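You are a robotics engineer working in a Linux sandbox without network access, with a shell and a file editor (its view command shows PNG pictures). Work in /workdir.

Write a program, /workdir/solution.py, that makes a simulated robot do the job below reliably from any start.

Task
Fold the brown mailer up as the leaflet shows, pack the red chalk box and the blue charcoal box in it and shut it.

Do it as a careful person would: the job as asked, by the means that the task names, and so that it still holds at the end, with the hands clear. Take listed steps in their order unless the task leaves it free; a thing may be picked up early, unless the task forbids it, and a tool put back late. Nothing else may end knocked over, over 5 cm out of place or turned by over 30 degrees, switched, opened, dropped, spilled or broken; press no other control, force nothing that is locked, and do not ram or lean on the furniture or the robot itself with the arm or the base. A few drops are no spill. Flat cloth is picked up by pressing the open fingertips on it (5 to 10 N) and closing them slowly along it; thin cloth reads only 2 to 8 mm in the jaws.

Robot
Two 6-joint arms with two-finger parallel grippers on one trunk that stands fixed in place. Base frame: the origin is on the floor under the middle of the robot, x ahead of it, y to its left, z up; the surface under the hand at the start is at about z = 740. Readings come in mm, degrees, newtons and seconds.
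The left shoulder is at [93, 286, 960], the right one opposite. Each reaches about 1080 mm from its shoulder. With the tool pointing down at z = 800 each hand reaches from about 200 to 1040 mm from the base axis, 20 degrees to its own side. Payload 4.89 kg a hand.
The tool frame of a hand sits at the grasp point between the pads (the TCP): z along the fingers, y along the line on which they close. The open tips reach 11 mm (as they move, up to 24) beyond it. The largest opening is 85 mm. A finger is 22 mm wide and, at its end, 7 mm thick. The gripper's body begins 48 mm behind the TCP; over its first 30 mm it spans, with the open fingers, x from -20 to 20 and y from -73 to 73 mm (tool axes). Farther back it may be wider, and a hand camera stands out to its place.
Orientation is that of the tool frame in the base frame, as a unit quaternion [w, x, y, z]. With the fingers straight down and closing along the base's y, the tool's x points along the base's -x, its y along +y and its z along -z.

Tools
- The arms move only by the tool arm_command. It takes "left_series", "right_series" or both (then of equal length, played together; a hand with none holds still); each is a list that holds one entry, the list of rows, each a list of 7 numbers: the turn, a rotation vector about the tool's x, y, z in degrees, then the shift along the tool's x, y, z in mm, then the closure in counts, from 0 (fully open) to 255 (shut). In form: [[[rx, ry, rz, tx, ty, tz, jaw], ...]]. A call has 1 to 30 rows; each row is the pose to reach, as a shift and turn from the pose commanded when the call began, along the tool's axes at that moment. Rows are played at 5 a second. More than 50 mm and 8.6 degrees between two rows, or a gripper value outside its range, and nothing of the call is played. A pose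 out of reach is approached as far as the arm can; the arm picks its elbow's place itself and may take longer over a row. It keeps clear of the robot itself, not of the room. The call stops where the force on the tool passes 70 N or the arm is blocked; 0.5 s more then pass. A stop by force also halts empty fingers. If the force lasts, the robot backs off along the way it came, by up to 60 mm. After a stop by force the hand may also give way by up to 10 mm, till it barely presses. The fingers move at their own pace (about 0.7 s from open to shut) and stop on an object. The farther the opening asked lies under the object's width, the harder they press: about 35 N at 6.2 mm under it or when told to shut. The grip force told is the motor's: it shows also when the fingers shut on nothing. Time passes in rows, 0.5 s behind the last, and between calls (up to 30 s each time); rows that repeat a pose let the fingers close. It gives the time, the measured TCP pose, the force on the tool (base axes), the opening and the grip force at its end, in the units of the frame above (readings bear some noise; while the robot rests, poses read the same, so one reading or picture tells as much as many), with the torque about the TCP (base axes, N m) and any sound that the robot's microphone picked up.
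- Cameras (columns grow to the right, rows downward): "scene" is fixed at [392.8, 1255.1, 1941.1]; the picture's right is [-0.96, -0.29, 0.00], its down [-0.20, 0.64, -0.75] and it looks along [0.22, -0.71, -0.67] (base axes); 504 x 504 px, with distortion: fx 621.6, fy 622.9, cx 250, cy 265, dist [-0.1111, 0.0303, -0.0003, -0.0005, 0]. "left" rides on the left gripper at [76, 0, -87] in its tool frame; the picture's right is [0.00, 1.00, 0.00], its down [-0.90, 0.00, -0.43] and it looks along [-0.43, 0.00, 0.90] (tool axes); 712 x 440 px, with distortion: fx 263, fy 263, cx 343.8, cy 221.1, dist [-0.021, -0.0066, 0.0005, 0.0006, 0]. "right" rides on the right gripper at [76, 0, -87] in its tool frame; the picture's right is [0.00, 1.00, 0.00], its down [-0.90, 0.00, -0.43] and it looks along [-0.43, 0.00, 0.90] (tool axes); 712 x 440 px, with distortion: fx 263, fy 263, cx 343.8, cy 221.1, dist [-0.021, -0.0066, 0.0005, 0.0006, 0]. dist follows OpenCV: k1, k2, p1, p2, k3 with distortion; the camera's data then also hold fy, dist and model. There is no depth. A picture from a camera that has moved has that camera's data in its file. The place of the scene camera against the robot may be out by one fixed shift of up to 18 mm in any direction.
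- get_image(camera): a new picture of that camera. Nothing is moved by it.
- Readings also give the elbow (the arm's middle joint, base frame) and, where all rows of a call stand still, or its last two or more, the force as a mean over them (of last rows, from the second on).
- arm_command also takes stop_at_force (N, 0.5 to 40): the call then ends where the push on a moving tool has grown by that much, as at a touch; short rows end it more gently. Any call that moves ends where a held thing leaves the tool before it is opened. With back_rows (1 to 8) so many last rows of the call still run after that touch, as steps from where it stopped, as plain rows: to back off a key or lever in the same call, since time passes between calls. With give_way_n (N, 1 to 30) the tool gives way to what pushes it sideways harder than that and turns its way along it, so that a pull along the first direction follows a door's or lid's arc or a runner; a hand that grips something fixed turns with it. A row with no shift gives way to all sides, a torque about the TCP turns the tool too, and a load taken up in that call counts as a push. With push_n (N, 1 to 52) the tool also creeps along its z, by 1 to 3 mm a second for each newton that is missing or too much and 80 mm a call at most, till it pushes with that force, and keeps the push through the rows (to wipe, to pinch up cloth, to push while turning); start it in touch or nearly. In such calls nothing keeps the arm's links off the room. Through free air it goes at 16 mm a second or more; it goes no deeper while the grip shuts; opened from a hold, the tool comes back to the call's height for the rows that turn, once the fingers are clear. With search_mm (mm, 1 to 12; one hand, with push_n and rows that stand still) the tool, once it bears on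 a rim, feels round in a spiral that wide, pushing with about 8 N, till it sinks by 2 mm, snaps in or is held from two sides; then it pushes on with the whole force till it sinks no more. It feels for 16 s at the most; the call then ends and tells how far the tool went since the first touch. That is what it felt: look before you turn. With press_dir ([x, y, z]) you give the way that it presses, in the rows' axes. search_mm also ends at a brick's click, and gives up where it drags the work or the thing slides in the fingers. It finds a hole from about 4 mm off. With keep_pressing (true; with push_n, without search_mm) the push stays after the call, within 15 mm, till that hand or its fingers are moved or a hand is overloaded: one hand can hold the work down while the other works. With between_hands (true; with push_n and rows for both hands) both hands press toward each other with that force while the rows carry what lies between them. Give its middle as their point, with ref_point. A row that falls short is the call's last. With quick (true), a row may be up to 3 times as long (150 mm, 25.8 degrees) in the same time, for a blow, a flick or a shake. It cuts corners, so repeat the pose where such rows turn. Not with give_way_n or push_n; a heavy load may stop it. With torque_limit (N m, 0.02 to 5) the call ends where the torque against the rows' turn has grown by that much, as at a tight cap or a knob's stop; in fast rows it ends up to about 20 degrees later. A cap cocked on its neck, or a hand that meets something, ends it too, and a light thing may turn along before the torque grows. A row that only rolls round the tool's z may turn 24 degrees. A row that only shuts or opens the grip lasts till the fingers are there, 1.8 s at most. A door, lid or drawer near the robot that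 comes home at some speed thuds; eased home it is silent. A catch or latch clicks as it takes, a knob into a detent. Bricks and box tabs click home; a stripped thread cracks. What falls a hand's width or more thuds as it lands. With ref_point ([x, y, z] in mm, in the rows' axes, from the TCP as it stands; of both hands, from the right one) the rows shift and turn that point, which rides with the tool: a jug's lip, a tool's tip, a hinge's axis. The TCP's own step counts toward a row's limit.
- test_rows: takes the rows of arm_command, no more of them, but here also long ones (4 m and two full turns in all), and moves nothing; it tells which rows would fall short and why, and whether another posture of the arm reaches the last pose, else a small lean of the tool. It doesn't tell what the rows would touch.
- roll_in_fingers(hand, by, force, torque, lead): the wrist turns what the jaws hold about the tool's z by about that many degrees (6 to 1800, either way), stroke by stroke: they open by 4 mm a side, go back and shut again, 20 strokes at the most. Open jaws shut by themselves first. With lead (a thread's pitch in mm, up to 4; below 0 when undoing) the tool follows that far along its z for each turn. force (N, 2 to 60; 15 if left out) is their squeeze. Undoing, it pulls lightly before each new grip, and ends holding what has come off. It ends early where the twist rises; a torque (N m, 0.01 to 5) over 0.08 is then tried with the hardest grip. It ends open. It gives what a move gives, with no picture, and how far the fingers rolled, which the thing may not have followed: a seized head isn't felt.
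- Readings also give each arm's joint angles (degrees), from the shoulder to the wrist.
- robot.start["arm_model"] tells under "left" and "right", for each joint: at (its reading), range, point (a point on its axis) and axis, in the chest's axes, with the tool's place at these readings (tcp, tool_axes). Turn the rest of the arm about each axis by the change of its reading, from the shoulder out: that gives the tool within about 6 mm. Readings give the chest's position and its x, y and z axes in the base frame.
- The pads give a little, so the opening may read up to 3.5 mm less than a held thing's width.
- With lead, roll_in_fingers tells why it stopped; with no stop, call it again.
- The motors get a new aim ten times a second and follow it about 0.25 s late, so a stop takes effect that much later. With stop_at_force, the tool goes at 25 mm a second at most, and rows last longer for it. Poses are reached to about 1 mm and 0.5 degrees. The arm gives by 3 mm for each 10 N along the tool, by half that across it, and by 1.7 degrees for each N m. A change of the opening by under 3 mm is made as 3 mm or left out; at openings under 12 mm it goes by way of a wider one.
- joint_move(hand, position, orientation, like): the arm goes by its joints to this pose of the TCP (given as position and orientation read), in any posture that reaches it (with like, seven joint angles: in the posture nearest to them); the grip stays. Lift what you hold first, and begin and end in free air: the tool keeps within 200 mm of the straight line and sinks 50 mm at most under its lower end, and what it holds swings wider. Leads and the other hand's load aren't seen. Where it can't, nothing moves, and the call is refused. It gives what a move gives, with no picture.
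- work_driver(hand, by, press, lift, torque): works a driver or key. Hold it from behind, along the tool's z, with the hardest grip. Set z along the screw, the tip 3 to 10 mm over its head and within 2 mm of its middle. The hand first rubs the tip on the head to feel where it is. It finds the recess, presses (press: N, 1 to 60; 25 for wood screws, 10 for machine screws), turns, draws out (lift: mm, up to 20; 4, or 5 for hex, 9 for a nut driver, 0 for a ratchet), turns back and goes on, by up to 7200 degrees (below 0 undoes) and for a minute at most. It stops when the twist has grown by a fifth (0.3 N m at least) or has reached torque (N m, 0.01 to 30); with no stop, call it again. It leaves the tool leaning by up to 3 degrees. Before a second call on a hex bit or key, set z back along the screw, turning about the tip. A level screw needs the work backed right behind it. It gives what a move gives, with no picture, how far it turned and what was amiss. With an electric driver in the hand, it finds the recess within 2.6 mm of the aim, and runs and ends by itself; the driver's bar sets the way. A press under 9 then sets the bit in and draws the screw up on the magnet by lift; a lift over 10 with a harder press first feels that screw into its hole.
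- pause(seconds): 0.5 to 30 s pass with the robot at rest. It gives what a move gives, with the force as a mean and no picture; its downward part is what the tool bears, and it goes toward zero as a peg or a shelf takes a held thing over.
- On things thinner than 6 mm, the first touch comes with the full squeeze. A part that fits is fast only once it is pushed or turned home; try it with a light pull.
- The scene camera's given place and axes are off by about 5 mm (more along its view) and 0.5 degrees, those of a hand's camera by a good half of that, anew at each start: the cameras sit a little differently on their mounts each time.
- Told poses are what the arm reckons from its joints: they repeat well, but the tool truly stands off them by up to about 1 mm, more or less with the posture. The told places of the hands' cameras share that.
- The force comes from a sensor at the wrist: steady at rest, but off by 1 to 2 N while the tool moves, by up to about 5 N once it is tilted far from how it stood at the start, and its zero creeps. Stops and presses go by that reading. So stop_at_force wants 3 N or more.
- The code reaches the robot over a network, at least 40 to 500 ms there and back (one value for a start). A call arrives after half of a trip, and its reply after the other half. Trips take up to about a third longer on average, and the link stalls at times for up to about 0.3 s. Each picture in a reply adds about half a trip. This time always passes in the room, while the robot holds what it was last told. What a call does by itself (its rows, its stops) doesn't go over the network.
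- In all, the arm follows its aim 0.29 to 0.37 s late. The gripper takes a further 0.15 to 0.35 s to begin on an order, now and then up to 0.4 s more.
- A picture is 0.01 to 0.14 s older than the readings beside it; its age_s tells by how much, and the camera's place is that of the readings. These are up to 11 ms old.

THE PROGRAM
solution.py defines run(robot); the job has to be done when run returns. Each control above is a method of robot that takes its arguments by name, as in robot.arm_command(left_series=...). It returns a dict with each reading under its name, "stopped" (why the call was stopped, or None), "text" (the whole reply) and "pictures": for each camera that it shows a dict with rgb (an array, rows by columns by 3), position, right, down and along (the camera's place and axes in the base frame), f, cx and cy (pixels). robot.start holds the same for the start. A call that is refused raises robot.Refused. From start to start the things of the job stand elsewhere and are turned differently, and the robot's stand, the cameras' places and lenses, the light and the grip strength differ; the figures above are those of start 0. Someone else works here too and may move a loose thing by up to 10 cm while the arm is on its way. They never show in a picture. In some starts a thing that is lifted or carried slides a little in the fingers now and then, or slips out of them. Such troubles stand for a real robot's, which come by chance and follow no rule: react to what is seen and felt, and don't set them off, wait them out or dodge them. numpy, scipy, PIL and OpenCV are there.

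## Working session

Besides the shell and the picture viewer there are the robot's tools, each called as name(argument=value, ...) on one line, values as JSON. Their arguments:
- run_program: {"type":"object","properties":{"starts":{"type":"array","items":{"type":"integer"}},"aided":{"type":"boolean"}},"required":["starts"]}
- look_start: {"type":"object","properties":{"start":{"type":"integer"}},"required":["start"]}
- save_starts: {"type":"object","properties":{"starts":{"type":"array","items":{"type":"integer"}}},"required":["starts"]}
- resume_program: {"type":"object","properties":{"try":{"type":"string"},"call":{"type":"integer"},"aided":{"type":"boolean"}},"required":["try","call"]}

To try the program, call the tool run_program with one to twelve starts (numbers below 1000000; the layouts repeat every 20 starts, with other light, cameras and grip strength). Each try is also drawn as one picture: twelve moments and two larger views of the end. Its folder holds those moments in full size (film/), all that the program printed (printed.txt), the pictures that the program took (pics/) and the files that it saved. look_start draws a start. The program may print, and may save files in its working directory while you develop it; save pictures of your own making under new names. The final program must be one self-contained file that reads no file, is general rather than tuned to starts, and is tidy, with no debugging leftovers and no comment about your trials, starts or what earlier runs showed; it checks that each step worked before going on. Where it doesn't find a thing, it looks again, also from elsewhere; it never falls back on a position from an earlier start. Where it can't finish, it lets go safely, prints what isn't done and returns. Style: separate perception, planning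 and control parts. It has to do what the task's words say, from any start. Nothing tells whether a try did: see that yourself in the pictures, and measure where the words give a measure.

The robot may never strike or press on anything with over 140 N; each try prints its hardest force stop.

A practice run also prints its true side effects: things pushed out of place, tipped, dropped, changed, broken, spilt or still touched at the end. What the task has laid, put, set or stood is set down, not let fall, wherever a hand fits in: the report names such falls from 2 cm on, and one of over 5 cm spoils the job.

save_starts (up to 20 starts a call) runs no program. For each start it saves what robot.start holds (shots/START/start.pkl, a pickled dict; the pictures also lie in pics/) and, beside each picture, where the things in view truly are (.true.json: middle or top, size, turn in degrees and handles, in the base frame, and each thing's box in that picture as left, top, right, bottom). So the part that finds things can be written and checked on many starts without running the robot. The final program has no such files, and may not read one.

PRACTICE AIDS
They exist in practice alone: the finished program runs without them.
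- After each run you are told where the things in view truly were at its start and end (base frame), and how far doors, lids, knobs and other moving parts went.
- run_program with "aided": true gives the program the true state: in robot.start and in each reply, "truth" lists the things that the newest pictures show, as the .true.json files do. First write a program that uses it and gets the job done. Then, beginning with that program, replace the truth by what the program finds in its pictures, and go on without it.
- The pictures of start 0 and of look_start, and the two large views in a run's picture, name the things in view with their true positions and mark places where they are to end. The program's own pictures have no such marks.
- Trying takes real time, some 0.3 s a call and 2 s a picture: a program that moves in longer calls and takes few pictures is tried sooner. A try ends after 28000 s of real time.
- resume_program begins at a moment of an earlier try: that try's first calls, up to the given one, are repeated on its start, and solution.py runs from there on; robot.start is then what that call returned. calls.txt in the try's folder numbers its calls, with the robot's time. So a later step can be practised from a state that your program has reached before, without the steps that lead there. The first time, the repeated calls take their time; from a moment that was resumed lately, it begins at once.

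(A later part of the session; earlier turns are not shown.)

resume_program(try="078_start44", call=274, aided=true)

```text
start 44: the program ran to its end; ended at 766 s after 1 calls; force stops 0; side effects: order mailer left side is still touched; order mailer left inner is still touched; order chalks was dropped, not set down; red chalk box was let fall 6 cm into its place; picture: runs/079_start44/film.png
truly, at the start (base frame, mm): brown mailer middle [742.0, 54.0, 741.0], turned -103.0 degrees; red chalk box middle [777.0, -254.0, 748.0], turned 103.0 degrees; brown mailer inside top [746.0, 53.0, 743.0], turned -103.0 degrees; blue charcoal box middle [825.0, 327.0, 748.0], turned -97.0 degrees; brown mailer right inner wall middle [700.0, -122.0, 741.0], turned to -0.0 degrees (shut 90.0, open 0.0); brown mailer right front ear middle [640.0, -32.0, 741.0], turned to -0.0 degrees (shut 90.0, open 0.0); brown mailer left front ear middle [690.0, 177.0, 741.0], turned to -0.0 degrees (shut 90.0, open 0.0); brown mailer right wall top middle [707.0, -92.0, 741.0], turned to -0.0 degrees (shut 90.0, open 0.0); brown mailer left inner wall middle [784.0, 231.0, 741.0], turned to -0.0 degrees (shut 90.0, open 0.0); brown mailer left wall top middle [776.0, 200.0, 741.0], turned to -0.0 degrees (shut 90.0, open 0.0); brown mailer right outer wall middle [715.0, -60.0, 741.0], turned to -0.0 degrees (shut 90.0, open 0.0); brown mailer left outer wall middle [769.0, 168.0, 741.0], turned to -0.0 degrees (shut 90.0, open 0.0); brown mailer front wall middle [664.0, 73.0, 741.0], turned to 0.0 degrees (shut 90.0, open 0.0); brown mailer left back ear middle [844.0, 140.0, 741.0], turned to 0.0 degrees (shut 90.0, open 0.0); brown mailer right back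 ear middle [794.0, -69.0, 741.0], turned to 0.0 degrees (shut 90.0, open 0.0); brown mailer back wall middle [820.0, 35.0, 741.0], turned to -0.0 degrees (shut 90.0, open 0.0)
truly, at the end (base frame, mm): brown mailer middle [723.0, 0.0, 742.0], turned -90.0 degrees; red chalk box middle [711.0, -11.0, 752.0], turned 88.0 degrees; brown mailer inside top [727.0, 0.0, 743.0], turned -90.0 degrees; blue charcoal box middle [756.0, 5.0, 752.0], turned -90.0 degrees; brown mailer left wall top middle [723.0, 85.0, 800.0], turned to 93.1 degrees (shut 90.0, open 0.0); brown mailer left front ear middle [694.0, 85.0, 770.0], turned to 89.5 degrees (shut 90.0, open 0.0); brown mailer left inner wall middle [723.0, 82.0, 771.0], turned to 87.3 degrees (shut 90.0, open 0.0); brown mailer left outer wall middle [723.0, 88.0, 771.0], turned to 89.6 degrees (shut 90.0, open 0.0); brown mailer left back ear middle [753.0, 85.0, 770.0], turned to 89.4 degrees (shut 90.0, open 0.0); brown mailer right wall top middle [724.0, -85.0, 800.0], turned to 91.0 degrees (shut 90.0, open 0.0); brown mailer front wall middle [672.0, 0.0, 771.0], turned to 89.7 degrees (shut 90.0, open 0.0); brown mailer lid middle [805.0, 0.0, 840.0], turned to -34.9 degrees (shut 90.0, open 0.0); brown mailer right lid wing middle [788.0, -75.0, 853.0], turned to 95.0 degrees (shut 90.0, open 0.0); brown mailer back wall middle [775.0, 0.0, 771.0], turned to 89.6 degrees (shut 90.0, open 0.0); brown mailer right inner wall middle [723.0, -82.0, 771.0], turned to 88.3 degrees (shut 90.0, open 0.0); brown mailer left lid wing middle [788.0, 76.0, 853.0], turned to 93.3 degrees (shut 90.0, open 0.0)
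truly, parts that move: brown mailer right inner wall turns from 90 (shut) to 0 (open) degrees: -0 at the start, -0 to 110.3 on the way, 88.3 at the end; brown mailer right front ear turns from 90 (shut) to 0 (open) degrees: -0 at the start, -27 to 146.4 on the way, 89.4 at the end; brown mailer left front ear turns from 90 (shut) to 0 (open) degrees: -0 at the start, -27 to 151 on the way, 89.5 at the end; brown mailer right wall top turns from 90 (shut) to 0 (open) degrees: -0 at the start, -0 to 94.9 on the way, 91 at the end; brown mailer left inner wall turns from 90 (shut) to 0 (open) degrees: -0 at the start, -0 to 99.2 on the way, 87.3 at the end; brown mailer left wall top turns from 90 (shut) to 0 (open) degrees: -0 at the start, -0 to 99.3 on the way, 93.1 at the end; brown mailer right outer wall turns from 90 (shut) to 0 (open) degrees: -0 at the start, -0 to 90.4 on the way, 89.5 at the end; brown mailer left outer wall turns from 90 (shut) to 0 (open) degrees: -0 at the start, -0 to 90.4 on the way, 89.6 at the end
work [723.9   0.5 739.1]
B=90 F=90 M=(0,0,3,0,0) blue=(-5,32,13,0,0) lbe=89 lfe=89 lid=-35 lin=87 lout=90 ltop=93 lwing=93 red=(374,24,10,90,0) rfe=89 rin=88 rtop=91
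grip 45.2 20.0 tip [374.   23.7   8.9]
[[185, -20, 49], [185, -20, 79], [185, -20, 110], [154, -18, 110], [122, -16, 110], [91, -14, 110], [60, -12, 110], [36, -12, 110], [13, -11, 110]] 24
#275 t765.4  r:F[-0.9 -0.5 -0.4] w39.6 g0.0 | M=(0,-1,3,0,0) lfe=90 red=(11,-13,13,178,0) rwing=95 stop 26 (right hand): the held thing left the tool; the commanded pose is now the measured 
SLIPPED; tip [ 12.6 -11.4  88.3]
['stopped in row 26 (right hand): the held thing left the tool; the commanded pose is now the measured one']
```

```bash
cd /workdir && cp tmp/solution_076.py solution.py && cmp solution.py runs/078_start44/solution.py && echo restored
```

```text
restored
```

```bash
cd /workdir && python - <<'E'
import glob,re
for d in sorted(glob.glob('runs/07[678]_start*')):
    L=[l.split() for l in open(d+'/calls.txt') if l[:1].isdigit()]
    im=[int(l[0]) for l in L if 'get_image' in l]
    gaps=[b-a-1 for a,b in zip([0]+im,im+[len(L)+1])]
    print(d[5:],len(L),' '.join(map(str,gaps)))
E
cmp solution.py mailer.py && cmp solution.py runs/078_start57/solution.py && cmp solution.py runs/076_start27/solution.py && echo "solution.py = the tried version"
grep -n -i -E "open\(|pickle|truth|trial|debug|/workdir|sleep|start [0-9]" solution.py; grep -n "^import\|^from" solution.py
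```

```text
076_start27 311 1 0 19 8 0 1 0 7 0 188 8 2 10 11 8 2 30
076_start30 323 1 0 19 0 7 0 191 8 2 10 11 14 1 1 1 8 2 30
076_start35 330 1 0 19 6 0 1 8 0 1 0 7 0 190 8 2 6 10 11 8 2 30
076_start38 332 1 0 19 8 0 1 0 7 0 1 0 1 0 6 0 188 4 1 8 2 10 11 8 2 30
076_start61 313 1 0 19 8 0 1 0 7 0 190 8 2 10 11 8 2 30
076_start65 351 1 0 19 8 0 1 0 7 0 1 0 1 0 6 0 189 9 2 10 11 14 4 1 1 8 2 30
077_start28 324 1 0 19 6 0 1 8 0 1 0 6 0 192 8 2 10 11 8 2 30
077_start32 317 1 0 19 8 0 1 0 7 0 194 8 2 10 11 8 2 30
077_start39 326 1 0 19 8 0 1 0 7 0 1 0 1 0 6 0 188 9 2 10 11 8 2 30
077_start40 348 1 0 19 8 8 0 1 0 7 0 1 0 1 0 6 0 1 0 1 0 6 0 188 8 2 10 11 8 2 30
077_start43 335 1 0 19 6 1 8 0 1 0 7 0 1 0 1 0 6 0 189 8 2 10 11 8 2 30
077_start53 321 1 0 19 8 8 0 1 0 7 0 189 8 2 10 11 8 2 30
077_start56 314 1 0 19 8 0 1 0 7 0 191 8 2 10 11 8 2 30
078_start42 330 1 0 19 8 0 1 0 7 0 1 0 1 0 6 0 193 8 2 10 11 8 2 30
078_start44 323 1 0 19 8 0 1 0 6 0 191 8 2 10 11 14 1 1 2 30
078_start46 312 1 0 19 8 0 1 0 7 0 189 8 2 10 11 8 2 30
078_start49 313 1 0 19 8 0 1 0 6 0 191 8 2 10 11 8 2 30
078_start51 325 1 0 19 8 0 1 0 6 0 1 0 1 0 6 0 189 8 2 10 11 8 2 30
078_start54 376 1 0 19 6 1 8 0 1 0 7 0 191 8 2 10 11 14 1 1 1 1 14 1 1 1 1 8 2 6 30
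078_start57 324 1 0 19 6 0 1 8 0 1 0 7 0 191 8 2 10 11 8 2 30
solution.py = the tried version
9:import re
10:from contextlib import contextmanager, suppress
11:from itertools import product
12:from typing import NamedTuple
14:import cv2
15:import numpy as np
16:from scipy.ndimage import map_coordinates
17:from scipy.optimize import least_squares, minimize
18:from scipy.spatial.transform import Rotation
```

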